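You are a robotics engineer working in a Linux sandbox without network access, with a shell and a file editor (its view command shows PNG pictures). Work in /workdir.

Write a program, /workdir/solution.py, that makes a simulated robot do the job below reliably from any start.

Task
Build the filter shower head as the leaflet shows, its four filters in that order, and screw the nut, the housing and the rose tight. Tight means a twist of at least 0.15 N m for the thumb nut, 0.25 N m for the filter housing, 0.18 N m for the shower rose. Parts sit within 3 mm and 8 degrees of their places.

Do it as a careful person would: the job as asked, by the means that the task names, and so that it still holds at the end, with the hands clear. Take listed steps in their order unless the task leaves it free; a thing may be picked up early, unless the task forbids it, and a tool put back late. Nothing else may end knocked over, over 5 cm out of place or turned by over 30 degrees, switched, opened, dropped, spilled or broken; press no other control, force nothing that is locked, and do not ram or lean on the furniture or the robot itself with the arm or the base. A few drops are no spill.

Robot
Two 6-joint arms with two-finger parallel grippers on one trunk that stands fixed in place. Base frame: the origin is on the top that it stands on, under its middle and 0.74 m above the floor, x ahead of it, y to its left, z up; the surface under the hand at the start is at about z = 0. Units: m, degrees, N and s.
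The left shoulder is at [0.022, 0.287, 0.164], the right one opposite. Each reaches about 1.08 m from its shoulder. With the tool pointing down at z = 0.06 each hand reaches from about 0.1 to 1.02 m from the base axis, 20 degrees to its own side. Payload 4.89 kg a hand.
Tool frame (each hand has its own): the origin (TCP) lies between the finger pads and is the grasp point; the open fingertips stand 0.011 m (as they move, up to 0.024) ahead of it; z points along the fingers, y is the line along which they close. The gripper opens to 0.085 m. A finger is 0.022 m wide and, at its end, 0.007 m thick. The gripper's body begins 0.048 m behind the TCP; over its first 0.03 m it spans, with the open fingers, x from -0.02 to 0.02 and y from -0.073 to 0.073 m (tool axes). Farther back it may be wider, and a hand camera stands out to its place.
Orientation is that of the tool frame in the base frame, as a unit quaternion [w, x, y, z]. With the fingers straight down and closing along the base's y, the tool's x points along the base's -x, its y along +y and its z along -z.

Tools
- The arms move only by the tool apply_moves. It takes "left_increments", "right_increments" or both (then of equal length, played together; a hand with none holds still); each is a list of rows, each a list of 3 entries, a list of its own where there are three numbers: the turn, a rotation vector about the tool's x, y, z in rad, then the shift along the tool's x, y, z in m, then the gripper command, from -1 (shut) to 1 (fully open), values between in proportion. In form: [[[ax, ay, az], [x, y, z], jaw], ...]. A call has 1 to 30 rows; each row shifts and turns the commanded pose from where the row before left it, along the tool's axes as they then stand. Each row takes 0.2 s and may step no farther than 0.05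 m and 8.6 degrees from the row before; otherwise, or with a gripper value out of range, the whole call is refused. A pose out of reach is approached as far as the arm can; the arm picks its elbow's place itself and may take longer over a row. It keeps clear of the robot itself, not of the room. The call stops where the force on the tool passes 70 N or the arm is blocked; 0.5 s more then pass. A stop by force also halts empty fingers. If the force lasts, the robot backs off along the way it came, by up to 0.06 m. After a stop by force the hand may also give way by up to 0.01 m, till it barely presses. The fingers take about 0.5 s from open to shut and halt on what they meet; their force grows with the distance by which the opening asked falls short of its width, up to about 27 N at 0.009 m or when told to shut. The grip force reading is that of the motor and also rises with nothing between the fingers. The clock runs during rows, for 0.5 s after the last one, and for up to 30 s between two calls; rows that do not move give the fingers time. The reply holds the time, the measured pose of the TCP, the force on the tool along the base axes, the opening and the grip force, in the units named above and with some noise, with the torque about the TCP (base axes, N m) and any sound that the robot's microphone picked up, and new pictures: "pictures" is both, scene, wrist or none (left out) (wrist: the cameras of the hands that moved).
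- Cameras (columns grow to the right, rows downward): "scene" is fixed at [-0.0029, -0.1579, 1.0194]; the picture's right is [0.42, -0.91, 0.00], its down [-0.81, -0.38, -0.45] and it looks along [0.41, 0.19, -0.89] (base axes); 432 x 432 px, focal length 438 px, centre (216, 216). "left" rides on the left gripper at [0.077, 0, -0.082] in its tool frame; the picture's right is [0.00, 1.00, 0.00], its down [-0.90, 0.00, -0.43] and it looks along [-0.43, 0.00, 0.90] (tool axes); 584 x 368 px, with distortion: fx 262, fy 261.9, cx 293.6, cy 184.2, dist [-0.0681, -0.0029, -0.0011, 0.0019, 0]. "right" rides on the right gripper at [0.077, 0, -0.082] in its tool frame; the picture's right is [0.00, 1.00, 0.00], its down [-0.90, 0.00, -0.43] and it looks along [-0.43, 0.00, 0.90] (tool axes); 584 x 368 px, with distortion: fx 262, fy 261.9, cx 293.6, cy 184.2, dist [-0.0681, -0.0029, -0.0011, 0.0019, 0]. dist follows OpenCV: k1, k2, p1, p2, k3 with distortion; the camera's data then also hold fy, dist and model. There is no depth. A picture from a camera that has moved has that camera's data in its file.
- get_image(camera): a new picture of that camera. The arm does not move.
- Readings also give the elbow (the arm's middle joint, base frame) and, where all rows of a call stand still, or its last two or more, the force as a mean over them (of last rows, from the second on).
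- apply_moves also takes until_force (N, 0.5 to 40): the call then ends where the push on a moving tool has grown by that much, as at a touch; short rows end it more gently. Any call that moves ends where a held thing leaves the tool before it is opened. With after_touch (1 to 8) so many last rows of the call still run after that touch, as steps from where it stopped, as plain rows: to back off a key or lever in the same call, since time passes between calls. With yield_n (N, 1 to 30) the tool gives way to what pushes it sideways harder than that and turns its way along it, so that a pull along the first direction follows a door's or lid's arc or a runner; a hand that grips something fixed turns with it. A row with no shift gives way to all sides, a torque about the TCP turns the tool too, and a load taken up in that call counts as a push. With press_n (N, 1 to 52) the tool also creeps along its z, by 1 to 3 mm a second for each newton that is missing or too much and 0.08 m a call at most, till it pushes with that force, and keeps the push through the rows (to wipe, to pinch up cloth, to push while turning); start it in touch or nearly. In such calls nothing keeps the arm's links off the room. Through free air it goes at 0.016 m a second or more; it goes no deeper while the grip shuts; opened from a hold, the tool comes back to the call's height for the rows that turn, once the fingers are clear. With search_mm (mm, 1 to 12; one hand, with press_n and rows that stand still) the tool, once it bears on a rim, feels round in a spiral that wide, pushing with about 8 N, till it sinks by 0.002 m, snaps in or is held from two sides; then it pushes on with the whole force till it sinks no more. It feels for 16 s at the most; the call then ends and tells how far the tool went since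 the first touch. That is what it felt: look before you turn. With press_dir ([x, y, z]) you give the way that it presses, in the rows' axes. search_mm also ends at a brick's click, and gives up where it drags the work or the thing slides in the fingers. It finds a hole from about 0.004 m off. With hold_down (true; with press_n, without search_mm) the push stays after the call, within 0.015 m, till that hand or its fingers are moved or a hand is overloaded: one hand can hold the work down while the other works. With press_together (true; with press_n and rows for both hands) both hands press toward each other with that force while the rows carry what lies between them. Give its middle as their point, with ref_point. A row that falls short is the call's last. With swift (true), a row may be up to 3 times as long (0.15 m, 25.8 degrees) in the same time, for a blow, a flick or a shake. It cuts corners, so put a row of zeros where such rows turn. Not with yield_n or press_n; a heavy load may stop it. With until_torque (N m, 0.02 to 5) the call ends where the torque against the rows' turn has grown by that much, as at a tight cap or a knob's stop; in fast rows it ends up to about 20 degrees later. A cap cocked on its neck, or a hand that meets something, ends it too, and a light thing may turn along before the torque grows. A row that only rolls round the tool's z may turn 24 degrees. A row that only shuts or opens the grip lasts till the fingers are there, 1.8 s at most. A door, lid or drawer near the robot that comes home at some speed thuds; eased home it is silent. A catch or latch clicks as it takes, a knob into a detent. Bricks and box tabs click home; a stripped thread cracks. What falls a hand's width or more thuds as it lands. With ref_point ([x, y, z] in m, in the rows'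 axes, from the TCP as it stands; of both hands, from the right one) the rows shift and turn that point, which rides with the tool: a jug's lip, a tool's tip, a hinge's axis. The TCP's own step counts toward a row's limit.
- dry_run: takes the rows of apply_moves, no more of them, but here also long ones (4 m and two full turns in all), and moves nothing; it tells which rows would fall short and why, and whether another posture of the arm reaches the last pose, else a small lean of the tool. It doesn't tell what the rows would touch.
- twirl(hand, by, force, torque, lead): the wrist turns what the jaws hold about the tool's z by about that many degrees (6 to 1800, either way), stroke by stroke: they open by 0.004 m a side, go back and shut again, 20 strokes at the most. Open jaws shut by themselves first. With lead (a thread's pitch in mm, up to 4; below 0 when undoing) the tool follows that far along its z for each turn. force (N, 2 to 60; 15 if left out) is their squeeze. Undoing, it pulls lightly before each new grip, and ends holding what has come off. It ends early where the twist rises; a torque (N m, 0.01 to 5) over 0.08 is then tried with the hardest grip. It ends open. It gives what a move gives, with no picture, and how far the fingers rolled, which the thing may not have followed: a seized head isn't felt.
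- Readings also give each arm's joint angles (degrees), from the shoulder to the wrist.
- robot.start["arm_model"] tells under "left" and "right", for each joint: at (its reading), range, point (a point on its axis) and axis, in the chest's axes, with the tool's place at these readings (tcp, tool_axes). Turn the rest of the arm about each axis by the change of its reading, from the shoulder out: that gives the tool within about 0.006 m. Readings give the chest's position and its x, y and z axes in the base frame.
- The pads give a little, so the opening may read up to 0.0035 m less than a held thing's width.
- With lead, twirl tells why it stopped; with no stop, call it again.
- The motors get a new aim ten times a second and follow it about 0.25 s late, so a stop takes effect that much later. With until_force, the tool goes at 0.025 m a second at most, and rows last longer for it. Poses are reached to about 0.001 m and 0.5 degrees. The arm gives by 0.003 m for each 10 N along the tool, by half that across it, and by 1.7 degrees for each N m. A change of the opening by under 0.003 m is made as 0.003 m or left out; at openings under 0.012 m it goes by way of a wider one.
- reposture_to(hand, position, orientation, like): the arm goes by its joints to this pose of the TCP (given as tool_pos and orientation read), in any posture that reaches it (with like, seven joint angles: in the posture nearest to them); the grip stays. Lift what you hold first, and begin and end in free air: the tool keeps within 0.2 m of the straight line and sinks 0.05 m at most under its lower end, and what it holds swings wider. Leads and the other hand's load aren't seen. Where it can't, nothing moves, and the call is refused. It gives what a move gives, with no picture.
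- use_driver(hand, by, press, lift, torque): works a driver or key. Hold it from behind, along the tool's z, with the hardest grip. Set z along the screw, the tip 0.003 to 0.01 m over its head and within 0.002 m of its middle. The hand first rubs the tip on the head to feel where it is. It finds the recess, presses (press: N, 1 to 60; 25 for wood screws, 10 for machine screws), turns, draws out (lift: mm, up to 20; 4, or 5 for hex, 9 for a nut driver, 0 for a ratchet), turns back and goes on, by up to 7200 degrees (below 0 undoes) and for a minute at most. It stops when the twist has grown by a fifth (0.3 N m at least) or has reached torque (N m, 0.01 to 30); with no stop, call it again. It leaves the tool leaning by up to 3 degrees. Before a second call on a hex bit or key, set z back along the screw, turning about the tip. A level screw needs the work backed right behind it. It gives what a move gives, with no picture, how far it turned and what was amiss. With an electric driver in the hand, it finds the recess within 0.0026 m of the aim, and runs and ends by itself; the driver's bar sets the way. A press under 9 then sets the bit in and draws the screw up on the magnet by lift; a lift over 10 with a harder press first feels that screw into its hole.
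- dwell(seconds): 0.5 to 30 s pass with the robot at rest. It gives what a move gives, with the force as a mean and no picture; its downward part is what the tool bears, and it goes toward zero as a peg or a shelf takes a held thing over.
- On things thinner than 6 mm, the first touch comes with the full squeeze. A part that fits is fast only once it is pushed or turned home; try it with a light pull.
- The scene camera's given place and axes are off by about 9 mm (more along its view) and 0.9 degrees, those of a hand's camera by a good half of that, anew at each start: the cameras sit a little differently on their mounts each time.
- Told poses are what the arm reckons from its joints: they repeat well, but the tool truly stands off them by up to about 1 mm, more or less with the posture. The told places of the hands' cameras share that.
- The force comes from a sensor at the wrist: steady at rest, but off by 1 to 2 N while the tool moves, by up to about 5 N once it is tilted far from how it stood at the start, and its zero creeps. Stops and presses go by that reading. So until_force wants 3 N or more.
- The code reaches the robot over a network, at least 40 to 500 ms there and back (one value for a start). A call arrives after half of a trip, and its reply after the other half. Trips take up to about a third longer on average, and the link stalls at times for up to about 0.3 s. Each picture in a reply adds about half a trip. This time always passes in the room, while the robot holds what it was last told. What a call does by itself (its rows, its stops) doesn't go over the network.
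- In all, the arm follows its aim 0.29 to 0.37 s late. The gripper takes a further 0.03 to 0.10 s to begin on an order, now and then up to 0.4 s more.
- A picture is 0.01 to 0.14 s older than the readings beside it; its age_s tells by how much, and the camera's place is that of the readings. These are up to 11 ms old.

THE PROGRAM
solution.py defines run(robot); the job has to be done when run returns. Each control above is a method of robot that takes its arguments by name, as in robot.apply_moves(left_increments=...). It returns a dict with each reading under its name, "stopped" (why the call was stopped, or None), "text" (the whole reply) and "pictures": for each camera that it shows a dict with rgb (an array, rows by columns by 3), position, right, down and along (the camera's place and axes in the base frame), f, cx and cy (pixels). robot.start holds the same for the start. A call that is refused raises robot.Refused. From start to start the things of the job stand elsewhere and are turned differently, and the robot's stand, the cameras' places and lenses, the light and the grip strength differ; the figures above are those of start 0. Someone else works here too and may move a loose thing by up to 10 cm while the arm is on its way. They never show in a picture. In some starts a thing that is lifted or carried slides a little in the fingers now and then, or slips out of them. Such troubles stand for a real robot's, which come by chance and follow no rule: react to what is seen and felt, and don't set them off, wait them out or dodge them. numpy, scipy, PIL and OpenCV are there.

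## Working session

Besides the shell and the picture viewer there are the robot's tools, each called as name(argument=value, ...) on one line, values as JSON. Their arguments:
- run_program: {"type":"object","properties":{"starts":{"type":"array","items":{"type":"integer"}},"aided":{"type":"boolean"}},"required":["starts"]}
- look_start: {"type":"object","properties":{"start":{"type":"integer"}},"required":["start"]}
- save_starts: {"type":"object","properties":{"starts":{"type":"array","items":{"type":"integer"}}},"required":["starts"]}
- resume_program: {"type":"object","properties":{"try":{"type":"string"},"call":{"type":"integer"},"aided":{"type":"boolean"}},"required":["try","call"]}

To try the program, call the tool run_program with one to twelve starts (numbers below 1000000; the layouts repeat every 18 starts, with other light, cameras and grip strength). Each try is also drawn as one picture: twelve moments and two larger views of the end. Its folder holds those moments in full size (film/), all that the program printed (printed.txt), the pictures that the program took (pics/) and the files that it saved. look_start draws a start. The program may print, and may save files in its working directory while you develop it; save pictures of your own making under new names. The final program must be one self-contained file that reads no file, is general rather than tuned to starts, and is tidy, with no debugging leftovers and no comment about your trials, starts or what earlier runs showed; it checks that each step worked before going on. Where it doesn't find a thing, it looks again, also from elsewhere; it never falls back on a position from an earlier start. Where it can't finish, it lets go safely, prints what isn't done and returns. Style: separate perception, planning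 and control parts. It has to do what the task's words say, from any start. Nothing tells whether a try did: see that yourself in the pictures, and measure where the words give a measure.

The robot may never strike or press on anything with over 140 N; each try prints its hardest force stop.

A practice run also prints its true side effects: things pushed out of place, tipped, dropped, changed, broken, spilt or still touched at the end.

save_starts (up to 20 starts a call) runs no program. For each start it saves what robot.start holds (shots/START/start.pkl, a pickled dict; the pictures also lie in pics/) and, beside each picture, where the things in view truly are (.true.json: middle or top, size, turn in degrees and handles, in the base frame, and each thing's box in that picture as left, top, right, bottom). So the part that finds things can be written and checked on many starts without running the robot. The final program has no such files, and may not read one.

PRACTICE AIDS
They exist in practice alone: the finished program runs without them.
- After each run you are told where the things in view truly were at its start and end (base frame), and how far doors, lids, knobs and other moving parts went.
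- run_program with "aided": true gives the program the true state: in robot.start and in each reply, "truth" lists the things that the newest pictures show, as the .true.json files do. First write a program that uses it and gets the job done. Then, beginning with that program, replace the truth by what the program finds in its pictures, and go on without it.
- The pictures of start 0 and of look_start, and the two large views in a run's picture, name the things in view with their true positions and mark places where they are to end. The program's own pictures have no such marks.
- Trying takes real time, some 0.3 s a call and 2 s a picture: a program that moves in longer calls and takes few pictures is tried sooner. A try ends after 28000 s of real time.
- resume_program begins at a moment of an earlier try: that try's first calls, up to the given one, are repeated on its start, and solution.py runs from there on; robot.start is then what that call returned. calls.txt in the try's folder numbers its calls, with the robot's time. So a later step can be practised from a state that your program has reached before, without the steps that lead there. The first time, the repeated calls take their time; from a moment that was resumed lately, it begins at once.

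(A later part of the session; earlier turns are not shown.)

```bash
cd /workdir && wc -l src/*.py && cat src/s5_job.py
```

```text
  126 src/s0_head.py
  216 src/s1_shapes.py
   90 src/s2_match.py
  368 src/s2_scene.py
  148 src/s2_view.py
  345 src/s3_plan.py
  144 src/s4_control.py
  421 src/s5_job.py
 1858 total


# ======================================================================================
# The job
# ======================================================================================

PARKED = Pose(np.array([0.45, 0.29, 0.72]), 0, -30)
SURVEY = [Pose(np.array([0.41, y, 0.29]), 0, 15) for y in (-0.27, -0.03, 0.2)]
WIDER_SURVEY = [Pose(np.array([x, y, 0.31]), yaw, lean) for x, y, yaw, lean in (
    (0.32, 0.25, 0, 30), (0.32, -0.08, 0, 30), (0.32, -0.40, 0, 30), (0.50, -0.38, 90, 15),
    (0.47, -0.08, 140, 15), (0.50, 0.22, -90, 15))]
CALIBRATION_TURNS = ((-70, 40), (-80, 0), (0, 0), (0, 30), (80, -25), (80, 0), (160, 0))
WORK_YAW, SIDE_YAW = -30.0, -65.0
WIDE = 0.085


class Job:
    """Puts the parts on the base one after the other."""

    STEPS_PER_PART = 16

    def __init__(self, robot):
        self.arm, self.spare_arm = Arm(robot, "right"), Arm(robot, "left")
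        self.scene = Scene()
        self.planner = Planner(self.scene, Chain(robot.start, "right"))
        self.hold = None
        self.failed_grasps = []
        self.tight = set()

    # Looking ---------------------------------------------------------------------------

    def look(self):
        arm = self.arm
        picture = arm.picture()
        return View(picture, arm.position, arm.axes, arm.opening, self.scene.camera)

    def look_from(self, pose):
        self.travel(pose)
        return self.look()

    def travel(self, goal):
        arm = self.arm
        known = self.scene.bench is not None
        way = self.planner.route(arm.aim, goal, arm.opening, self.hold) if known else [goal]
        arm.move(*way, speed=0.05 if self.hold and self.hold.grip.hold is None else 0.15)

    def get_ready(self):
        """Parks the other arm, measures the camera's mount and finds all things."""
        scene = self.scene
        self.spare_arm.move(self.spare_arm.aim.at_height(0.5), PARKED)
        views = []
        for poses in (SURVEY, WIDER_SURVEY):
            views += [self.look_from(pose) for pose in poses]
            scene.bench = Bench.seen_in(views)
            nearest = next((view for view in views[1:] + views[:1]
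                            if scene.bench and scene.search([view], BASE)), None)
            if nearest:
                break
        else:
            raise Setback("the filter base was not found")
        for kind in scene.SEARCH_ORDER[1:8]:
            scene.search([nearest], kind)
        marks = [body for body in scene.bodies.values() if tilt_of(body.axis) < 0.1]
        middle = scene.bodies[BASE].position
        turns = [Pose(middle + UP * 0.205, yaw, lean) for yaw, lean in CALIBRATION_TURNS]
        if not calibrate(scene.camera, views + [self.look_from(pose) for pose in turns], marks):
            raise Setback("the camera's views do not agree")
        scene.bodies.clear()
        scene.update(views)

    def survey(self, kind):
        """Finds the base and a part anew, from farther afield if need be."""
        scene, views = self.scene, []
        self.arm.grip(WIDE)
        for poses in (SURVEY, WIDER_SURVEY):
            views += [self.look_from(pose) for pose in poses]
            scene.bodies.pop(kind, None)
            scene.update(views)
            if BASE not in scene.bodies:
                continue
            lying = None if scene.is_on_base(kind) else scene.bodies.get(kind)
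            on_base = scene.bodies[kind].match if self.inspect(kind) else 0.0
            if lying and scene.credit(kind, lying) > on_base:
                scene.bodies[kind] = lying
            if kind in scene.bodies:
                return
        raise Lost("it was not found")

    def look_at_base(self, viewpoint):
        """Finds the base from the pose that the function gives, following it if it was moved."""
        scene = self.scene
        for _ in range(3):
            base = scene.bodies[BASE]
            view = self.look_from(viewpoint())
            view = self.check_hold(view) if self.hold else view
            if not scene.recheck([view], BASE) and not scene.search([view], BASE):
                scene.bodies[BASE] = base
                break
            if flat_distance(base.position, scene.bodies[BASE].position) < 10 * MM:
                return view
        raise Setback("the base is not where it was")

    def inspect(self, kind):
        """Looks at the base from the side. Returns whether the part is on it."""
        scene, rise = self.scene, UP * (0.0 if kind is HOUSING else kind.shape.top)
        self.arm.grip(WIDE)
        view = self.look_at_base(
            lambda: self.planner.viewpoint(scene.seat_of(kind) + rise, SIDE_YAW, 40, 0.2))
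        return scene.find_on_base(view, kind)

    def check_hold(self, view):
        """Measures how the part sits in the fingers. Returns the view without it."""
        hold, grip = self.hold, self.hold.grip
        if grip.firm and view.opening < (grip.width + grip.hold) / 2:
            raise Dropped("the fingers are empty")
        expected = hold.body_at(view.tool_position, view.tool_axes)
        body = find_in_hand(view, expected)
        fingers = view.tool_position + hand_points(view.opening)[:, :3] @ view.tool_axes.T
        if body.match < 0.7 * hold.kind.least_match or body.distance(fingers).min() > 4 * MM:
            if not grip.firm:
                raise Setback("it is not seen in the fingers")
            body = expected
        self.hold = Hold.of(hold.kind, grip, body, view.tool_position, view.tool_axes)
        return view.without(body.slices())

    # Handling --------------------------------------------------------------------------

    def approach(self, kind):
        """Brings the hand before a part and takes a last look at it.

        Returns the grasp, which counts as failed until it has proved to hold.
        """
        scene, planner = self.scene, self.planner
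        failed = self.failed_grasps
        views = [self.look_from(planner.viewpoint(scene.bodies[kind].position, -45, 15, 0.24))]
        for _ in range(4):
            if not scene.recheck(views[-1:], kind):
                scene.false_leads.append((kind, scene.bodies[kind].position))
                if not scene.search(views[-1:], kind):
                    raise Setback("it is not where it was")
            scene.recheck(views[-2:], kind)
            scene.check_neighbours(views[-1:], kind)
            grasp = planner.grasp(kind, failed)
            if not grasp:
                scene.false_leads.append((kind, scene.bodies[kind].position))
                raise Setback("the hand has no room to take it")
            self.failed_grasps = [*failed, grasp]
            before = grasp.pose.backed(planner.STANDOFF)
            distance, angle = before.gap(self.arm.aim)
            if len(views) > 1 and distance < 8 * MM and angle < 10:
                return grasp
            self.arm.grip(max(grasp.opening, 0.06))
            views.append(self.look_from(before))
        return grasp

    def close_on(self, grip):
        """Shuts the fingers on a part, and checks that they met it."""
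        arm = self.arm
        if grip.gentle:
            for opening in grip.width - np.arange(0.4, 3, 0.4) * MM:
                arm.grip(opening)
                arm.rest()
                if arm.squeeze > 0.6:
                    break
                arm.grip(grip.width + 5 * MM)
            else:
                raise Setback("the fingers met nothing")
        if grip.hold is not None:
            arm.grip(grip.hold)
            if abs(arm.opening - grip.width) > 3.5 * MM:
                raise Setback("the fingers did not close on it")

    def reach_in(self, grasp):
        """Brings the open fingers round a part, feeling for what may be in their way."""
        arm, grip, pose = self.arm, grasp.grip, grasp.pose
        near = pose.backed(grasp.depth + 12 * MM)
        deepest = pose.backed(-2.5 * MM) if grip.flat else pose
        touched = arm.feel(near.position - arm.aim.position, 5, 4 * MM)
        if not touched:
            arm.settle(near)
            touched = arm.feel(deepest.position - near.position, 4, 1.5 * MM)
        if touched and (pose.position - arm.position) @ pose.axes[:, 2] > 2.5 * MM:
            arm.move(arm.aim.backed(30 * MM), speed=0.05)
            raise Setback("something is in the fingers' way")
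        growth = fingertip(grip.width) - fingertip(grasp.opening)
        if touched and growth > 0:
            arm.move(arm.aim.backed(growth + (0.0 if grip.flat else 0.5 * MM)))

    def pick(self, kind, grasp):
        arm, grip = self.arm, grasp.grip
        self.travel(grasp.pose.backed(self.planner.STANDOFF))
        arm.grip(grasp.opening)
        self.reach_in(grasp)
        try:
            self.close_on(grip)
        except Setback:
            self.let_go(grasp.opening)
            raise
        hold = Hold.of(kind, grip, self.scene.bodies.pop(kind), arm.position, arm.axes)
        self.hold = replace(hold, offset=hold.offset * [1, 0, 1], axis=unit(hold.axis * [1, 0, 1]))
        arm.move(arm.aim.raised(15 * MM), speed=0.02)
        if grip.hold is not None:
            self.check_hold(self.look())
            self.failed_grasps.pop()

    def let_go(self, opening, back=40 * MM):
        arm, hold = self.arm, self.hold
        if hold:
            self.scene.bodies[hold.kind] = hold.body_at(arm.position, arm.axes)
        self.hold = None
        arm.grip(opening)
        arm.move(arm.aim.backed(back), speed=0.08)

    def put_down(self):
        """Stands the held part on a free spot of the board."""
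        arm, hold = self.arm, self.hold
        pose = self.planner.resting_place(hold, arm.aim)
        self.travel(pose.raised(15 * MM))
        arm.feel(-UP * 15 * MM, 3, 2 * MM)
        self.let_go(hold.grip.approaches[0])
        body = self.scene.bodies[hold.kind]
        self.scene.bodies[hold.kind] = replace(body, position=body.position
                                               + UP * (BOARD_TOP - body.lowest))

    def line_up(self):
        """Measures the base and the held part in one picture."""
        def viewpoint():
            base = self.scene.bodies[BASE]
            top = base.position + UP * base.shape.top
            if self.hold.kind is not HOUSING:
                return self.planner.viewpoint(top, WORK_YAW, 20, 0.17)
            return self.planner.viewpoint(top, WORK_YAW, 10, 0.2).shifted(direction(WORK_YAW - 90) * 0.07)

        self.scene.measure_base(self.look_at_base(viewpoint))

    def put_on(self):
        """Lowers the held part over the base and lets go of it. Returns whether it did."""
        arm, scene = self.arm, self.scene
        kind = self.hold.kind
        for _ in range(3):
            self.line_up()
            hold, base = self.hold, scene.bodies[BASE]
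            if not hold.fit_to_put_on:
                return False
            seated = hold.pose_for(scene.seat_of(kind), SIDE_YAW if hold.lean > 45 else WORK_YAW,
                                   hold.lean)
            entry = seated.raised(base.shape.top - kind.shape.bottom - kind.seat)
            self.travel(entry.raised(20 * MM))
            arm.settle(entry.raised(4 * MM))
            if self.lower(hold, entry, seated):
                self.let_go(hold.grip.approaches[0], 70 * MM if hold.lean > 45 else 30 * MM)
                return True
            arm.move(arm.aim.at_height(entry.position[2] + 10 * MM), speed=0.03)
        raise Setback("it does not go onto the base")

    def lower(self, hold, entry, seated):
        """Lowers a part from just over the base's top. Returns whether it went on."""
        arm, thread = self.arm, THREADS.get(hold.kind)
        goal = seated.raised(thread.length - 3 * MM) if thread else self.planner.release_pose(hold, seated)
        goal, top = goal.position[2], entry.position[2]
        enough = goal + (7 * MM if thread else 4 * MM)
        for _ in range(3):
            touched = False
            for height, force, step in ((max(top - 6 * MM, goal), 3, MM), (goal, 5, 2.5 * MM)):
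                if not touched and arm.aim.position[2] > height + 0.1 * MM:
                    touched = arm.feel(UP * (height - arm.aim.position[2]), force, step)
            before = arm.position[2]
            if before > enough:
                arm.feel_for_hole()
            if arm.position[2] < enough or arm.position[2] > before - 2 * MM:
                break
        return arm.position[2] < (enough if thread else max(enough, top - 10 * MM))

    def centre_ring(self):
        """Nudges a ring that hangs askew on the boss to the middle, so that it drops."""
        arm = self.arm
        for yaw in (-50, 40):
            pose = Pose(self.scene.seat_of(RING) + UP * 6 * MM, yaw, 35).backed(13 * MM)
            arm.grip(WIDE)
            self.travel(pose.raised(30 * MM))
            if not arm.feel(-UP * 30 * MM, 4, 3 * MM):
                arm.grip(56.5 * MM)
                arm.grip(WIDE)
            arm.move(pose.raised(30 * MM), speed=0.05)
            if not self.inspect(RING) or self.scene.is_seated(RING):
                return

    def press_washer(self):
        """Pushes a washer that hangs askew down the housing's neck with the fingertips."""
        arm, scene, opening = self.arm, self.scene, 24 * MM
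        pose = Pose(scene.seat_of(WASHER) + UP * (WASHER.shape.top + fingertip(opening)),
                    heading_of(scene.bodies[WASHER].axis) % 180 - 90)
        arm.grip(opening)
        self.travel(pose.raised(25 * MM))
        arm.feel(-UP * 24 * MM, 8)
        arm.move(pose.raised(25 * MM), speed=0.03)
        self.inspect(WASHER)

    def screw_down(self, kind):
        """Screws a part down stroke by stroke, until it takes the torque."""
        arm, thread = self.arm, THREADS[kind]
        grip, seat = thread.grip, self.scene.seat_of(kind)
        rise = float(np.clip(self.scene.bodies[kind].position[2] - seat[2], 0, thread.length))
        seated = Pose(seat + UP * (grip.height - grip.depths[1] + fingertip(grip.width)))
        arm.grip(grip.approaches[0])
        self.travel(seated.raised(rise + 40 * MM))
        first_yaw = arm.aim.yaw + arm.joints[-1] + 160
        if arm.feel(-UP * 40 * MM, 4, 3 * MM):
            arm.move(arm.aim.raised(40 * MM))
            raise Setback("something is in the fingers' way")
        for _ in range(int(thread.length / thread.pitch * 360 / 280) + 4):
            arm.roll(arm.aim.yaw - first_yaw)
            arm.settle(replace(seated.raised(rise), yaw=first_yaw), 0.5 * MM)
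            slack = arm.twist()
            self.close_on(grip)
            step = 12 if rise > 1.5 * thread.pitch else 6
            if (arm.roll(280, thread.pitch, step, until_torque=0.5 * thread.torque, press_n=5)
                    and self.tighten(thread, slack)):
                self.tight.add(kind)
                break
            rise = max(0.0, rise - thread.pitch * (first_yaw - arm.aim.yaw) / 360)
            arm.grip(grip.width + 9 * MM)
        self.let_go(grip.width + 12 * MM)

    def tighten(self, thread, slack):
        """Turns on in small steps with the hardest grip. Returns whether the thread is tight.

        The hand bears down so that the base stays put. The sensor wavers, so the twist has to
        pass the mark well, and more than once unless it does so by far.
        """
        arm, excesses = self.arm, [-thread.torque] * 2
        arm.grip(0.0)
        arm.push(-UP * 3 * MM)
        while arm.joints[-1] < 168 and len(excesses) < 20:
            arm.roll(2.5, thread.pitch)
            excesses = sorted([*excesses, arm.moment[2] - slack - thread.torque], reverse=True)
            if excesses[0] > 0.22 or excesses[1] > 0.13:
                return True
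            if len(excesses) > 8 and excesses[1] < -thread.torque / 2:
                break
        return excesses[1] > 0.06

    # The order of work -----------------------------------------------------------------

    def advance(self, kind):
        """Takes the next step with a part. Returns whether the part is built in."""
        scene = self.scene
        nudge = {RING: self.centre_ring, WASHER: self.press_washer}.get(kind)
        if nudge and scene.is_on_base(kind) and not scene.is_seated(kind):
            nudge()
        if kind not in scene.bodies:
            raise Setback("it is not in sight")
        if scene.is_seated(kind) and (kind not in THREADS or kind in self.tight):
            return True
        if scene.is_on_base(kind) and kind is RING:
            return False
        if scene.is_on_base(kind) and kind in THREADS and scene.is_upright(kind):
            self.screw_down(kind)
            self.inspect(kind)
            return False
        self.tight.discard(kind)
        grasp = self.approach(kind)
        if scene.is_seated(kind):
            return False
        self.pick(kind, grasp)
        if self.hold.fit_to_put_on and self.put_on():
            self.inspect(kind)
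        else:
            self.put_down()
        return False

    def free_hand(self):
        """Puts down what the hand still holds."""
        try:
            if self.hold:
                self.put_down()
        except Dropped:
            self.hold = None

    def build_in(self, kind):
        self.failed_grasps, setbacks, must_look = [], [], False
        for _ in range(self.STEPS_PER_PART):
            try:
                if must_look:
                    self.free_hand()
                    self.survey(kind)
                    must_look = False
                if self.advance(kind):
                    self.scene.add_to_base(kind)
                    return
            except Setback as setback:
                print(f"{kind.name}: {setback}")
                setbacks.append(setback)
                must_look = True
                if isinstance(setback, Dropped):
                    self.hold = None
                if sum(isinstance(past, Lost) for past in setbacks) > 2:
                    break
        raise Setback(f"the {kind.name} could not be built in")

    def stand_back(self):
        """Lets go safely and takes the hand away from the work."""
        self.free_hand()
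        self.arm.grip(WIDE)
        self.travel(SURVEY[0])


def run(robot):
    job = Job(robot)
    try:
        job.get_ready()
        for kind in LEAFLET_ORDER:
            job.build_in(kind)
    except Setback as setback:
        print(f"Stopped: {setback}")
    try:
        job.stand_back()
    except Setback as setback:
        print(f"The hand could not be cleared: {setback}")
    undone = [kind.name for kind in LEAFLET_ORDER if kind not in job.scene.built]
    print(f"Not built in: {', '.join(undone)}" if undone else "The shower head is built and tight.")
```

```bash
cd /workdir && cat src/s3_plan.py
```

```text
# ======================================================================================
# Planning
# ======================================================================================

@dataclass(frozen=True, eq=False)
class Grip:
    """A way to take a part. The fingers close along a line that crosses the part's axis."""
    width: float                  # opening at which the fingers meet the part
    hold: float                   # opening asked for while holding; None keeps a light pinch
    approaches: tuple             # openings on the way in, the preferred one first
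    depths: tuple                 # least and most that the fingertips go past the line
    height: float = 0.0           # of the line, along the part's axis
    leans: tuple = (-16, 16)      # leans of the hand with which the part may be put on the base
    flat: bool = False            # the part is so thin that the fingertips feel for the ground
    gentle: bool = False          # the part springs away from a sudden hard pinch

    def __post_init__(self):
        for name in ("width", "hold", "approaches", "depths", "height"):
            if getattr(self, name) is not None:
                object.__setattr__(self, name, np.multiply(getattr(self, name), MM))

    @property
    def firm(self):
        """Whether the fingers press on the part, so that their opening tells that it is there."""
        return self.hold is not None and self.hold < self.width


FILTER_GRIP = Grip(40, 34, (52, 46), (-2, 8))
NUT_GRIP = Grip(27.5, 22, (42, 35), (-1, 3))
HOUSING_TOP_GRIP = Grip(54, 40, (72,), (10, 15), height=35)
ROSE_GRIP = Grip(57, 40, (75, 66), (6, 19), height=12.5)
GRIPS = {
    RING: (Grip(30, 31, (16,), (0.5, 1.5), leans=(-8, 8), flat=True),
           Grip(56.2, None, (65, 62), (0.25, 10), leans=(0, 0), gentle=True)),
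    STRAINER: (FILTER_GRIP,), FLEECE: (FILTER_GRIP,), ZINC: (FILTER_GRIP,), CARBON: (FILTER_GRIP,),
    CERAMIC: (FILTER_GRIP,), NUT: (NUT_GRIP,), ROSE: (ROSE_GRIP,),
    HOUSING: (Grip(54, 40, (80, 68), (8, 14), leans=(62, 96)), HOUSING_TOP_GRIP),
    WASHER: (Grip(32, 28, (44, 39), (5, 9), leans=(-21, 21), gentle=True),
             Grip(32, None, (42, 38), (0.3, 1.3), flat=True, gentle=True)),
}


@dataclass(frozen=True)
class Thread:
    """How a part is screwed on: so far down its thread, and then to at least this torque."""
    pitch: float
    length: float
    torque: float
    grip: Grip


THREADS = {NUT: Thread(1.5 * MM, 10 * MM, 0.15, NUT_GRIP),
           HOUSING: Thread(2 * MM, 6 * MM, 0.25, HOUSING_TOP_GRIP),
           ROSE: Thread(1.5 * MM, 5 * MM, 0.18, ROSE_GRIP)}


@dataclass(frozen=True, eq=False)
class Hold:
    """A part as it sits in the fingers: its middle and its axis in the tool's axes."""
    kind: Kind
    grip: Grip
    offset: np.ndarray
    axis: np.ndarray

    @classmethod
    def of(cls, kind, grip, body, position, axes):
        axis = body.axis @ axes
        return cls(kind, grip, (body.position - position) @ axes,
                   -axis if kind.two_sided and axis[2] > 0 else axis)

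    @property
    def lean(self):
        """The lean of the hand at which the part stands upright."""
        return float(np.degrees(np.arctan2(self.axis[0], -self.axis[2])))

    @property
    def fit_to_put_on(self):
        low, high = self.grip.leans
        return low < self.lean < high and abs(self.axis[1]) < 0.08

    def body_at(self, position, axes):
        return Body(self.kind.shape, position + axes @ self.offset, axes @ self.axis)

    def pose_for(self, middle, yaw, lean):
        """The hand's pose that brings the part's middle to a point."""
        pose = Pose(middle, yaw, lean)
        return pose.shifted(-pose.axes @ self.offset)


@dataclass(frozen=True, eq=False)
class Grasp:
    """A planned grip: where the hand goes, and how far it is open on the way."""
    grip: Grip
    pose: Pose
    opening: float
    depth: float


class Chain:
    """The arm's joints, to tell where its links go while it keeps its posture."""

    def __init__(self, start, side):
        model, chest = start["arm_model"][side], np.array(start["chest position"])
        turning = [high > low for low, high in model["range"]]
        self.home, self.limits, self.points, self.axes = (
            np.array(model[name], float)[turning] for name in ("at", "range", "point", "axis"))
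        self.points += chest
        self.tool = np.array(model["tcp"]) + chest, np.array(model["tool_axes"]).T

    def _solve(self, pose, joints):
        """The joint angles for a pose and the joints' places then, or None twice."""
        goal_axes = pose.axes
        for _ in range(20):
            turn, shift, points, axes = np.eye(3), np.zeros(3), [], []
            for point, axis, angle in zip(self.points, self.axes, np.radians(joints - self.home)):
                points.append(turn @ point + shift)
                axes.append(turn @ axis)
                turn = turn @ rotation(axis * angle)
                shift = points[-1] - turn @ point
            position = turn @ self.tool[0] + shift
            miss = np.r_[pose.position - position,
                         0.2 * rotation_vector(goal_axes @ (turn @ self.tool[1]).T)]
            if np.linalg.norm(miss) < 0.5 * MM:
                if abs(np.sin(np.radians(joints[4]))) < 0.15:
                    break
                return joints, points
            slopes = np.c_[np.cross(axes, position - points), 0.2 * np.array(axes)]
            step = np.degrees(np.linalg.solve(slopes @ slopes.T + 1e-5 * np.eye(6), slopes @ miss))
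            joints = joints + step / max(1.0, np.abs(step).max() / 15)
        return None, None

    @staticmethod
    def _balls(pose, points):
        """The elbow, the forearm and the wrist as rows of x, y, z and a radius."""
        elbow, *wrist = points[2:5] + [pose.backed(0.242).position, pose.position]
        rows = [[*elbow, 0.07]] + [[*point, 0.045] for point in np.linspace(elbow, wrist[0], 9)]
        for joint, onward in zip(wrist, wrist[1:]):
            rows += [[*(joint + unit(onward - joint) * along), 0.05] for along in (-0.03, 0.03, 0.08)]
        return rows

    def sweep(self, poses):
        """Balls round the links on the way through these poses. None if the arm can't go there."""
        joints, balls = self.home, []
        lead_in = line_through([Pose(self.tool[0]), replace(poses[0], lean=0.0), poses[0]], 0.1, 25)
        for index, pose in enumerate(lead_in[:-1] + line_through(poses, 0.05, 12)):
            joints, points = self._solve(pose, joints)
            if joints is None:
                return None
            if index >= len(lead_in) - 1:
                if np.any((joints < self.limits[:, 0] + 2) | (joints > self.limits[:, 1] - 2)):
                    return None
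                balls += self._balls(pose, points)
        return np.array(balls)


def line_through(poses, step, turn):
    """Poses along straight legs, at most this far and this many degrees apart."""
    line = [poses[0]]
    for start, goal in zip(poses, poses[1:]):
        distance, angle = start.gap(goal)
        count = int(np.ceil(max(distance / step, angle / turn)))
        line += [start.toward(goal, (i + 1) / count) for i in range(count)]
    return line


@lru_cache(maxsize=None)
def hand_cloud(millimetres):
    """Points on the hand at this opening, as rows of x, y, z and a margin; fingertips first."""
    rows, spacings = [], np.array([4, 4, 5, 5, 8, 8, 7, 12, 10, 16]) * MM
    for (low, high), spacing in zip(hand_boxes(millimetres * MM), spacings):
        lines = [np.linspace(a, b, int(np.ceil((b - a) / spacing)) + 1) for a, b in zip(low, high)]
        points = np.array(np.meshgrid(*lines)).reshape(3, -1).T
        points = points[((points == low) | (points == high)).any(axis=1)]
        rows.append(np.c_[points, np.full(len(points), max(spacing - 5 * MM, 0))])
    return np.concatenate(rows)


def hand_points(*openings):
    return np.concatenate([hand_cloud(round(opening / MM)) for opening in openings])


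class Planner:
    """Chooses the hand's poses and ways, from what the scene knows."""

    STANDOFF = 65 * MM
    ARM_MARGIN = 15 * MM
    YAWS = np.arange(-146.25, 215, 22.5)
    LEANS = (0, 10, -10, 20, -25, 30, 45, 58)
    TABLE_LEANS = (-25, 55)

    def __init__(self, scene, chain):
        self.scene, self.chain = scene, chain

    def gaps(self, poses, cloud, kind=None):
        """For each pose, the least distance of a cloud from the ground and from other things."""
        points = np.array([pose.position + cloud[:, :3] @ pose.axes.T for pose in poses])
        bench = self.scene.bench
        things = bench.room_distance(points)
        for body in self.scene.others(kind):
            near = np.abs(points - body.position).max(axis=-1) < body.shape.size + 25 * MM
            things[near] = np.minimum(things[near], body.distance(points[near]))
        return ((bench.ground_distance(points) - cloud[:, 3]).min(axis=1),
                (things - cloud[:, 3]).min(axis=1))

    def arm_gap(self, *poses):
        """How near the links come to anything on this way. Below all else if it is out of reach."""
        balls, bench = self.chain.sweep(poses), self.scene.bench
        if balls is None:
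            return -1.0
        distances = [body.distance(balls[:, :3]) for body in self.scene.bodies.values()]
        distances += [bench.room_distance(balls[:, :3]), bench.ground_distance(balls[:, :3])]
        return float((np.array(distances) - balls[:, 3]).min())

    def route(self, start, goal, opening, hold=None):
        """The corners of a low, free way: up, across and down."""
        cloud = hand_points(opening)
        if hold:
            hull = hold.body_at(np.zeros(3), np.eye(3)).filling()
            cloud = np.r_[cloud, np.c_[hull, np.full(len(hull), 4 * MM)]]

        def crossing(z, most_lean, by_the_middle):
            ends = start.at_height(z), goal.at_height(z)
            turns = [replace(end, lean=float(np.clip(end.lean, -most_lean, most_lean))) for end in ends]
            corners = [ends[0], *turns, ends[1]]
            if by_the_middle:
                middle = np.r_[self.scene.bench.middle - [0.05, 0], z]
                corners = [ends[0], *(replace(pose, position=middle) for pose in corners), ends[1]]
            return corners

        best, widest = None, -np.inf
        for manner in ((30, False), (0, False), (0, True)):
            for z in np.arange(max(start.position[2], goal.position[2]), 0.6, 0.015):
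                corners = crossing(z, *manner)
                hand_gap = np.min(self.gaps(line_through(corners, 0.015, 10), cloud))
                if hand_gap > 12 * MM or z > 0.33:
                    break
            gap = min(hand_gap, self.arm_gap(start, *corners, goal))
            if gap > widest + 2 * MM:
                best, widest = corners, gap
            if gap > 12 * MM:
                break
        if widest < min(0.0, self.arm_gap(start)) - 2 * MM:
            raise Setback("the arm has no free way")
        return [*best, goal]

    def viewpoint(self, point, yaw, ray, distance):
        """A free pose from which the camera sees a point, so many degrees off the tool's axis."""
        sight = CAMERA_PLACE + direction(180, ray) * distance
        pose = Pose(point, yaw)
        pose = pose.shifted(-pose.axes @ sight)
        for _ in range(20):
            inward = unit(np.r_[self.scene.bench.middle - pose.position[:2], 0])
            if np.min(self.gaps([pose], hand_points(0.085))) < 15 * MM:
                pose = pose.shifted(UP * 15 * MM + inward * 4 * MM)
            elif self.arm_gap(pose) < 2 * self.ARM_MARGIN:
                pose = pose.shifted(inward * 20 * MM)
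            else:
                break
        return pose

    def seated_grasp(self, kind, grip, yaw, lean, opening):
        """The deepest grasp at this yaw and lean that has room for the fingertips, or None."""
        body = self.scene.bodies[kind]
        line = Pose(body.position + body.axis * grip.height, yaw, lean)
        depths = np.arange(grip.depths[1], grip.depths[0] - 1e-6, -0.25 * MM)
        poses = [line.backed(fingertip(grip.width) - depth) for depth in depths]
        cloud = hand_points(opening, grip.width)
        gaps = np.min(self.gaps(poses, cloud[cloud[:, 2] > 0], kind), axis=0)
        free = gaps >= (0.5 if grip.flat else 1.4) * MM
        first = int(np.argmax(free))
        return Grasp(grip, poses[first], opening, depths[first]) if free.any() else None

    def _ways_to_grasp(self, kind):
        """Grips, yaws and leans for a part, each with a cost, the cheapest first."""
        body = self.scene.bodies[kind]
        turns = [(yaw, 0.0) for yaw in self.YAWS]
        if abs(body.axis[2]) < np.cos(np.radians(4)):
            turns = [(wrap(heading_of(body.axis) + side + askew - 30) + 30, abs(askew) / 4)
                     for side in (0, 180) for askew in (0, -6, 6)]
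        ways = []
        for rank, grip in enumerate(GRIPS[kind]):
            for (yaw, cost), lean in product(turns, self.LEANS):
                hold = Hold.of(kind, grip, body, body.position, Pose(body.position, yaw, lean).axes)
                ideal = np.clip(0 if grip.leans[0] <= 0 else 90, *grip.leans)
                cost += (abs(hold.lean - ideal) / 20 + abs(lean) / 40 + abs(yaw) / 200
                         + (3 if grip.hold is None else rank)
                         + (0 if grip.leans[0] < hold.lean < grip.leans[1] else 3))
                ways.append((cost, grip, yaw, lean))
        return sorted(ways, key=lambda way: way[0])

    def grasp(self, kind, failed):
        """The best grasp of a part, or None. Those that have failed before count as worse."""
        best, lowest = None, np.inf
        for base_cost, grip, yaw, lean in self._ways_to_grasp(kind):
            if base_cost >= lowest:
                break
            base_cost += 2 * sum(old.grip is grip and abs(old.pose.yaw - yaw) < 35
                                 and abs(old.pose.lean - lean) < 12 for old in failed)
            for rank, opening in enumerate(grip.approaches):
                grasp = self.seated_grasp(kind, grip, yaw, lean, opening)
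                if not grasp:
                    continue
                pose, before = grasp.pose, grasp.pose.backed(self.STANDOFF)
                poses = line_through([pose.raised(0.16), pose, before, before.raised(0.1)], 0.02, 90)
                ground, things = self.gaps(poses, hand_points(opening), kind)
                cost = (base_cost + rank + max(0.0, 8 - things.min() / MM) / 2
                        + (grip.depths[1] - grasp.depth) / MM / 5)
                if (min(ground.min(), things.min()) > 0 and cost < lowest
                        and self.arm_gap(before.raised(0.1), before, pose) > self.ARM_MARGIN):
                    best, lowest = grasp, cost
        return best

    def resting_place(self, hold, start):
        """A pose that stands the held part on a free spot of the board, handy to take again."""
        shape, bench = hold.kind.shape, self.scene.bench
        lean = 0.0 if hold.kind is HOUSING and abs(hold.lean) > 45 else hold.lean
        lean = float(np.clip(lean, *self.TABLE_LEANS))
        axis = Pose(start.position, 0.0, lean).axes @ hold.axis
        yaw = start.yaw
        if tilt_of(axis) > 20 and not hold.kind.two_sided:
            yaw = wrap(-120 - heading_of(axis) - 30) + 30
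        spots = table_grid(10 * MM, BOARD_TOP + shape.depth(axis) + MM).reshape(-1, 3)
        room = np.min([-bench.off_board(spots) + 10 * MM, bench.leaflet_distance(spots) - 30 * MM,
                       np.linalg.norm((spots - self.scene.bodies[BASE].position)[:, :2], axis=1) - 0.07]
                      + [body.distance(spots * [1, 1, 0] + UP * 20 * MM)
                         for body in self.scene.others(hold.kind)], axis=0)
        scores = (np.minimum(room - shape.size, 22 * MM)
                  - 0.08 * np.linalg.norm((spots - start.position)[:, :2], axis=1))
        cloud = hand_points(hold.grip.approaches[0])
        for spot in spots[np.argsort(-scores)[:150]]:
            pose = hold.pose_for(spot, yaw, lean)
            pose = pose.raised(max(0.0, MM - self.gaps([pose], cloud)[0][0]))
            poses = line_through([pose.raised(0.16), pose, pose.backed(self.STANDOFF)], 0.02, 90)
            if (self.gaps(poses, cloud)[1].min() > 4 * MM
                    and min(self.arm_gap(*poses[::3]), self.arm_gap(Pose(pose.position))) > self.ARM_MARGIN):
                return pose
        raise Setback("there is no free spot to put it down")

    def release_pose(self, hold, seated):
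        """The lowest pose over this one at which the hand is clear of the base."""
        poses = [seated.raised(lift) for lift in np.arange(1.5, 60, 0.5) * MM]
        free = self.gaps(poses, hand_points(hold.grip.width) * [1, 1, 1, 0])[1] > 1.5 * MM
        return poses[len(poses) - int(np.argmin(free[::-1])) - 1] if not free.all() else poses[0]
```

```bash
cd /workdir && cat src/s0_head.py src/s4_control.py && cat dev/build.sh dev/ed.py dev/devtail.py dev/t35.py
```

```text
"""Builds the filter shower head with the right arm and its hand camera.

The file has five parts: shapes and geometry, perception, planning, control, and the job.
Lengths are in metres and angles in degrees. A hand pose is a position with a yaw about the
vertical and a lean about the closing line; a positive lean lifts the camera.
"""
from copy import copy
from dataclasses import dataclass, field, replace
from functools import cached_property, lru_cache
from itertools import product

import cv2
import numpy as np
from scipy.optimize import least_squares


class Setback(Exception):
    """A step did not work; it may be tried again."""


class Dropped(Setback):
    """The held part has left the fingers."""


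class Lost(Setback):
    """A search of the whole table did not find a thing."""


# ======================================================================================
# Shapes and geometry
# ======================================================================================

MM = 0.001
UP = np.array([0.0, 0.0, 1.0])
LEVEL = np.eye(3)[:2]
DOWN = np.diag([-1.0, 1.0, -1.0])


def unit(v):
    v = np.asarray(v, float)
    return v / np.maximum(np.linalg.norm(v, axis=-1, keepdims=True), 1e-12)


def rotation(vector):
    """Matrix of a rotation vector in radians."""
    return cv2.Rodrigues(np.asarray(vector, float))[0]


def rotation_vector(matrix):
    sine = 0.5 * np.array([matrix[2, 1] - matrix[1, 2], matrix[0, 2] - matrix[2, 0],
                           matrix[1, 0] - matrix[0, 1]])
    return unit(sine) * np.arctan2(np.linalg.norm(sine), (np.trace(matrix) - 1) / 2)


def quaternion_matrix(q):
    q = np.asarray(q, float)
    return rotation(unit(q[1:]) * 2 * np.arctan2(np.linalg.norm(q[1:]), q[0]))


def across(axis):
    """Two unit vectors square to the axis and to each other."""
    first = unit(np.cross(axis, np.eye(3)[np.argmin(np.abs(axis))]))
    return np.array([first, np.cross(axis, first)])


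def direction(heading, tilt=90.0):
    """Unit vector that tilts from the vertical toward the heading."""
    h, t = np.radians(heading), np.radians(tilt)
    return np.array([np.sin(t) * np.cos(h), np.sin(t) * np.sin(h), np.cos(t)])


def heading_of(v):
    return float(np.degrees(np.arctan2(v[1], v[0])))


def tilt_of(v):
    return float(np.degrees(np.arctan2(np.hypot(v[0], v[1]), v[2])))


def wrap(angle):
    return (angle + 180.0) % 360.0 - 180.0


def flat_distance(a, b):
    return float(np.hypot(a[0] - b[0], a[1] - b[1]))


def fingertip(opening):
    """How far the fingertips stand ahead of the TCP at this opening."""
    return float(np.interp(opening / MM, [0, 14, 28, 40, 57, 70, 85],
                           [23.6, 24.1, 23.7, 22.4, 19.4, 15.9, 10.8])) * MM


@dataclass(frozen=True, eq=False)
class Pose:
    """A pose of the hand."""
    position: np.ndarray
    yaw: float = 0.0
    lean: float = 0.0

    @property
    def axes(self):
        return (rotation([0, 0, np.radians(self.yaw)]) @ rotation([0, np.radians(self.lean), 0])
                @ DOWN)

    def shifted(self, by):
        return replace(self, position=self.position + by)

    def raised(self, by):
        return self.shifted(UP * by)

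    def at_height(self, z):
        return self.raised(z - self.position[2])

    def backed(self, by):
        return self.shifted(-self.axes[:, 2] * by)

    def toward(self, other, share):
        return Pose(self.position + (other.position - self.position) * share,
                    self.yaw + (other.yaw - self.yaw) * share,
                    self.lean + (other.lean - self.lean) * share)

    def gap(self, other):
        """Distance and angle to another pose."""
        return (float(np.linalg.norm(other.position - self.position)),
                float(np.hypot(other.yaw - self.yaw, other.lean - self.lean)))


# ======================================================================================
# Control
# ======================================================================================

class Arm:
    """One arm. Keeps track of the pose that it was last told, as rows build on that."""

    ROW_TIME = 0.2

    def __init__(self, robot, side):
        self.robot, self.side = robot, side
        self.reply = robot.start
        self.jaw = self.opening
        self.aim = Pose(self.position)
        self._adopt_measured()

    def _read(self, name):
        return np.array(self.reply[f"{self.side}_{name}"], float)

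    position = property(lambda self: self._read("tool_pos"))
    axes = property(lambda self: quaternion_matrix(self._read("orientation")))
    force = property(lambda self: self._read("force"))
    moment = property(lambda self: self._read("moment"))
    opening = property(lambda self: float(self._read("opening")))
    squeeze = property(lambda self: float(self._read("gripper_force")))
    joints = property(lambda self: self._read("joint angles"))

    def _adopt_measured(self, near_yaw=None):
        """Takes the measured pose as the commanded one."""
        axes = self._aim_axes = self.axes
        near_yaw = self.aim.yaw if near_yaw is None else near_yaw
        yaw = near_yaw + wrap(heading_of(axes[:, 1]) - 90.0 - near_yaw)
        lean = np.degrees(np.arctan2(-axes[:, 2] @ direction(yaw), -axes[2, 2]))
        self.aim = Pose(self.position, yaw, float(lean))

    def _row(self, turn=(0, 0, 0), shift=(0, 0, 0)):
        command = float(np.clip(self.jaw / 0.085 * 2 - 1, -1, 1))
        return [[float(v) for v in turn], [float(v) for v in shift], command]

    def _follow(self, poses, **options):
        """Plays one row for each pose. Returns why the arm stopped short, or None."""
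        for first in range(0, len(poses), 30):
            rows, wrist, yaw = [], self.joints[-1], self.aim.yaw
            for pose in poses[first:first + 30]:
                axes = pose.axes
                rows.append(self._row(rotation_vector(self._aim_axes.T @ axes),
                                      self._aim_axes.T @ (pose.position - self.aim.position)))
                self.aim, self._aim_axes = pose, axes
            try:
                self.reply = self.robot.apply_moves(**{f"{self.side}_increments": rows}, **options)
            except self.robot.Refused as refusal:
                self._adopt_measured(yaw)
                raise Setback(f"a move was refused: {refusal}") from refusal
            stopped = self.reply["stopped"]
            if stopped:
                self._adopt_measured(yaw - (self.joints[-1] - wrist))
                if "left the tool" in stopped:
                    raise Dropped("it left the fingers")
                return stopped
        return None

    def _line(self, start, goal, speed):
        """Poses along a straight line, easing in and out."""
        distance, angle = start.gap(goal)
        count = int(np.ceil(max(distance / (speed * self.ROW_TIME), angle / 7.5, 1)))
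        weights = np.ones(count) if count == 1 else np.r_[0.5, np.ones(count - 1), 0.5]
        return [start.toward(goal, share) for share in np.cumsum(weights) / weights.sum()]

    def move(self, *goals, speed=0.15):
        """Moves through free air along straight lines."""
        for _ in range(2):
            poses, start = [], self.aim
            for goal in goals:
                if max(start.gap(goal)) > 1e-6 or goal is goals[-1] and not poses:
                    poses += self._line(start, goal, speed)
                start = goal
            way = [self.aim, *poses]
            stopped = self._follow(poses)
            if stopped:
                here = np.argmin([np.dot(pose.gap(self.aim), (1, 0.004)) for pose in way])
                self._follow(self._line(self.aim, way[max(here - 2, 0)], 0.05))
                raise Setback(f"the arm was stopped: {stopped}")
            askew = np.degrees(np.linalg.norm(rotation_vector(self.axes.T @ start.axes)))
            if np.linalg.norm(self.position - start.position) < 2 * MM and askew < 1:
                return
            self._adopt_measured()
            goals = goals[-1:]
        raise Setback("the arm did not reach its aim")

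    def settle(self, goal, tolerance=0.3 * MM):
        """Comes to a pose exactly. The arm ignores very small steps, so it goes by a hop."""
        self.move(goal, speed=0.05)
        for _ in range(3):
            miss = (goal.position - self.position) * [1, 1, 0]
            if np.linalg.norm(miss) < tolerance:
                break
            exact = self.aim.shifted(miss)
            self._follow([exact.raised(2 * MM), exact])

    def feel(self, by, force=3.0, step=1.5 * MM):
        """Shifts the hand slowly. Returns whether it touched something on the way."""
        by = np.asarray(by, float)
        count = int(np.ceil(np.linalg.norm(by) / step))
        start = self.aim
        return bool(self._follow([start.shifted(by * (i + 1) / count) for i in range(count)],
                                 until_force=force))

    def push(self, by):
        """Aims a little way into what the hand bears on; the arm's give turns that into a force."""
        self._follow([self.aim.shifted(by / 2), self.aim.shifted(by)])

    def roll(self, angle, lead=0.0, step=23.0, **options):
        """Turns the upright hand clockwise, following a thread. Returns whether it stopped."""
        count = int(np.ceil(abs(angle) / step))
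        start = self.aim
        goal = replace(start.raised(-lead * angle / 360), yaw=start.yaw - angle)
        stopped = self._follow([start.toward(goal, (i + 1) / count) for i in range(count)], **options)
        if "press_n" in options:
            self._adopt_measured()
        return bool(stopped)

    def feel_for_hole(self):
        """Feels round with the held part for the hole under it, and pushes it in."""
        self._follow([self.aim] * 2, press_n=5, search_mm=3)
        self._adopt_measured()

    def grip(self, opening):
        self.jaw = opening
        self._follow([self.aim])

    def rest(self, rows=3):
        """Stands still, so that the readings are steady means."""
        self._follow([self.aim] * rows)

    def twist(self):
        """The torque about the vertical with which the work resists a clockwise turn."""
        self.rest()
        return float(self.moment[2])

    def picture(self):
        self._follow([self.aim] * 2, pictures="wrist")
        return self.reply["pictures"][self.side]
#!/bin/bash
cd /workdir; cat src/s0_head.py src/s1_shapes.py src/s2_view.py src/s2_match.py src/s2_scene.py src/s3_plan.py src/s4_control.py src/s5_job.py > final.py
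if [ "$1" = final ]; then cp final.py solution.py; else cat final.py dev/devtail.py $1 > solution.py; fi
python3 -m pyflakes final.py 2>/dev/null; python3 -m py_compile solution.py
def sub(f,a,b,n=1):
    f='/workdir/src/'+f
    s=open(f).read(); assert s.count(a)>=1,(f,a); assert n==0 or s.count(a)==n,(f,a,s.count(a)); open(f,'w').write(s.replace(a,b))
def between(f,a,b,new):
    f='/workdir/src/'+f
    s=open(f).read(); assert s.count(a)==1,(f,a,s.count(a)); i=s.index(a); j=s.index(b,i+1) if b else len(s); open(f,'w').write(s[:i]+new+s[j:])


# ---- dev logging
import pickle,time,os,traceback
LOG=[]; TRACE=open('trace.txt','w'); CTX={'tag':''}; STOP_AFTER=None
def tr(*a): print(*a,file=TRACE,flush=True)
def f1(v,k=1000): return '['+' '.join('%.1f'%(x*k) for x in v)+']'
class Spy:
    def __init__(s,robot): s.r=robot; s.start=robot.start; s.Refused=robot.Refused; s.n=0; s.truth={}; s.t=0; s.last=None
    def apply_moves(s,**k):
        r=s.r.apply_moves(**k); s.n+=1; s.t=r['time']; s.last=r
        if r.get('pictures'): s.truth={t['name']:t for t in r.pop('truth',None) or []}
        o={a:b for a,b in k.items() if 'incre' not in a and a!='pictures'}
        if r['stopped'] or 'search_mm' in o: tr('    stop#%d'%s.n,o,(r['stopped'] or '')[:70],f1(r['right_tool_pos']),r['right_force'],r['right_moment'],{a:b for a,b in r.items() if not a.startswith(('head','stops','left','right','chest','text','time','stopped','pict','truth'))})
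        for l in r['text'].split('\n'):
            if 'sound' in l or 'heard' in l: tr('    SOUND#%d'%s.n,l)
        return r
def tb(name):
    t=SPY.truth.get(name); return 'T%s t%d'%(f1(t['centre']),t['tilt']) if t else 'T?'
def fb(b): return '%s t%.0f m%.2f'%(f1(b.position),tilt_of(b.axis),b.match) if b else None
def wrapm(cls,name,post=None,pre=False):
    f=getattr(cls,name)
    def g(self,*a,**k):
        old=CTX['tag']
        if cls is Job and name!='look': CTX['tag']=name
        if pre: tr('%s #%d t%.0f'%(name,SPY.n,SPY.t),*[x.name for x in a if isinstance(x,Kind)])
        try: r=f(self,*a,**k)
        except Setback as e:
            if pre: tr('  !!',name,'#%d'%SPY.n,e)
            raise
        finally: tag=CTX['tag']; CTX['tag']=old
        if post: post(self,r,*a)
        return r
    setattr(cls,name,g)
def _look(j,v):
    P=dict(j.arm.reply['pictures']['right']); h=j.hold
    LOG.append(dict(tag=CTX['tag'],n=SPY.n,P=P,p=v.tool_position,R=v.tool_axes,w=v.opening,truth=SPY.truth,mount=j.scene.camera.mount.copy(),built=[k.name for k in j.scene.built],
        bodies={k.name:(b.position,b.axis,b.match) for k,b in j.scene.bodies.items()},hold=h and (h.kind.name,h.offset,h.axis)))
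wrapm(Job,'look',_look)
wrapm(Job,'get_ready',lambda j,r:tr(' mount',f1(j.scene.camera.mount),*['\n  %s %s %s'%(k.name,fb(b),'') for k,b in j.scene.bodies.items()]),True)
wrapm(Job,'survey',lambda j,r,k:tr('  found',fb(j.scene.bodies.get(k)),tb(k.name)),True)
wrapm(Job,'inspect',lambda j,r,k:tr('  inspect L%d'%(len(LOG)-1),fb(j.scene.bodies.get(k)),tb(k.name),'base',fb(j.scene.bodies[BASE]),tb('filter base')))
wrapm(Job,'approach',lambda j,g,k:tr('  approach L%d'%(len(LOG)-1),fb(j.scene.bodies.get(k)),tb(k.name),'grip%d yaw%.0f lean%.0f open%.0f depth%.1f'%(GRIPS[k].index(g.grip),g.pose.yaw,g.pose.lean,g.opening*1000,g.depth*1000)),True)
def _ch(j,r,v):
    t=SPY.truth.get(j.hold.kind.name)
    tr('  hold L%d'%(len(LOG)-1),f1(j.hold.offset),'lean%.1f side%.1f m%.2f'%(j.hold.lean,np.degrees(j.hold.axis[1]),CTX['m']),t and 'T'+f1((np.array(t['centre'])-v.tool_position)@v.tool_axes)+' t%d'%t['tilt'],'w%.1f g%.1f'%(j.arm.opening*1000,j.arm.squeeze))
wrapm(Job,'check_hold',_ch)
_fih=find_in_hand
def find_in_hand(v,b):
    r=_fih(v,b); CTX['m']=r.match; return r
wrapm(Job,'line_up',lambda j,r:tr('  base',fb(j.scene.bodies[BASE]),tb('filter base')))
wrapm(Job,'lower',lambda j,r,h,e,s,*a:tr('  lower',r,'below entry %.1f over seat %.1f'%((e.position[2]-j.arm.position[2])*1000,(j.arm.position[2]-s.position[2])*1000),j.arm.force))
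for n in ('pick','put_on','put_down','centre_ring','screw_down'): wrapm(Job,n,None,True)
wrapm(Arm,'twist',lambda a,r:tr('    twist %.3f yaw%.1f z%.1f F%s'%(r,a.aim.yaw,a.position[2]*1000,a.force)))
_run=run
def run(robot):
    global SPY
    SPY=Spy(robot); t0=time.process_time()
    try: _run(SPY)
    except Exception: print(traceback.format_exc()[-900:])
    finally: print('calls',SPY.n,'pics',len(LOG),'t%.0f'%SPY.t,'cpu%.0f'%(time.process_time()-t0)); pickle.dump(LOG,open('log.pkl','wb'))
_roll=Arm.roll
def roll(a,angle,*p,**k):
    r=_roll(a,angle,*p,**k)
    if angle==2.5: tr('    twist %.2f'%a.moment[2])
    return r
Arm.roll=roll
wrapm(Job,'tighten',lambda j,r,t,s:tr('  tighten',r,'slack %.2f'%s))
wrapm(Job,'press_washer',None,True)
exec(open('/workdir/dev/t28.py').read().split("if __name__")[0])
exec(open('/workdir/src/s5_job.py').read().split('class Job')[0])
for r in ('040_start291','040_start298'):
    L=load(r); sc,pl=setup(L,12); print(r)
    e=[e for e in L if e['hold'] and e['hold'][0]=='filter housing'][-1]; put(sc,e); B=sc.bodies[BASE]
    h=Hold(HOUSING,GRIPS[HOUSING][0],*e['hold'][1:]); start=pose_of(e['p'],e['R'])
    sv=pl.chain._solve; Q=[]
    def spy(p,j):
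        r=sv(p,j); Q.append(r[0]); return r
    pl.chain._solve=spy
    for dx,dy in ((0,0),(0.1,0),(-0.1,0),(0,0.1),(0,-0.1)):
      sc.bodies[BASE]=replace(B,position=B.position+[dx,dy,0]); print((dx,dy),end=' ')
      for yaw in (-35,-50,-65,-80,-95,-110,-125):
        se=h.pose_for(sc.seat_of(HOUSING),yaw,h.lean); en=se.raised(0.12); g=pl.arm_gap(en,se,se.backed(0.07))
        print(yaw,'g%.0f'%(1000*g),None if Q[-1] is None else 'q4 %.0f q5 %.0f'%(Q[-1][3],Q[-1][4]),end=' | ')
      print()
```

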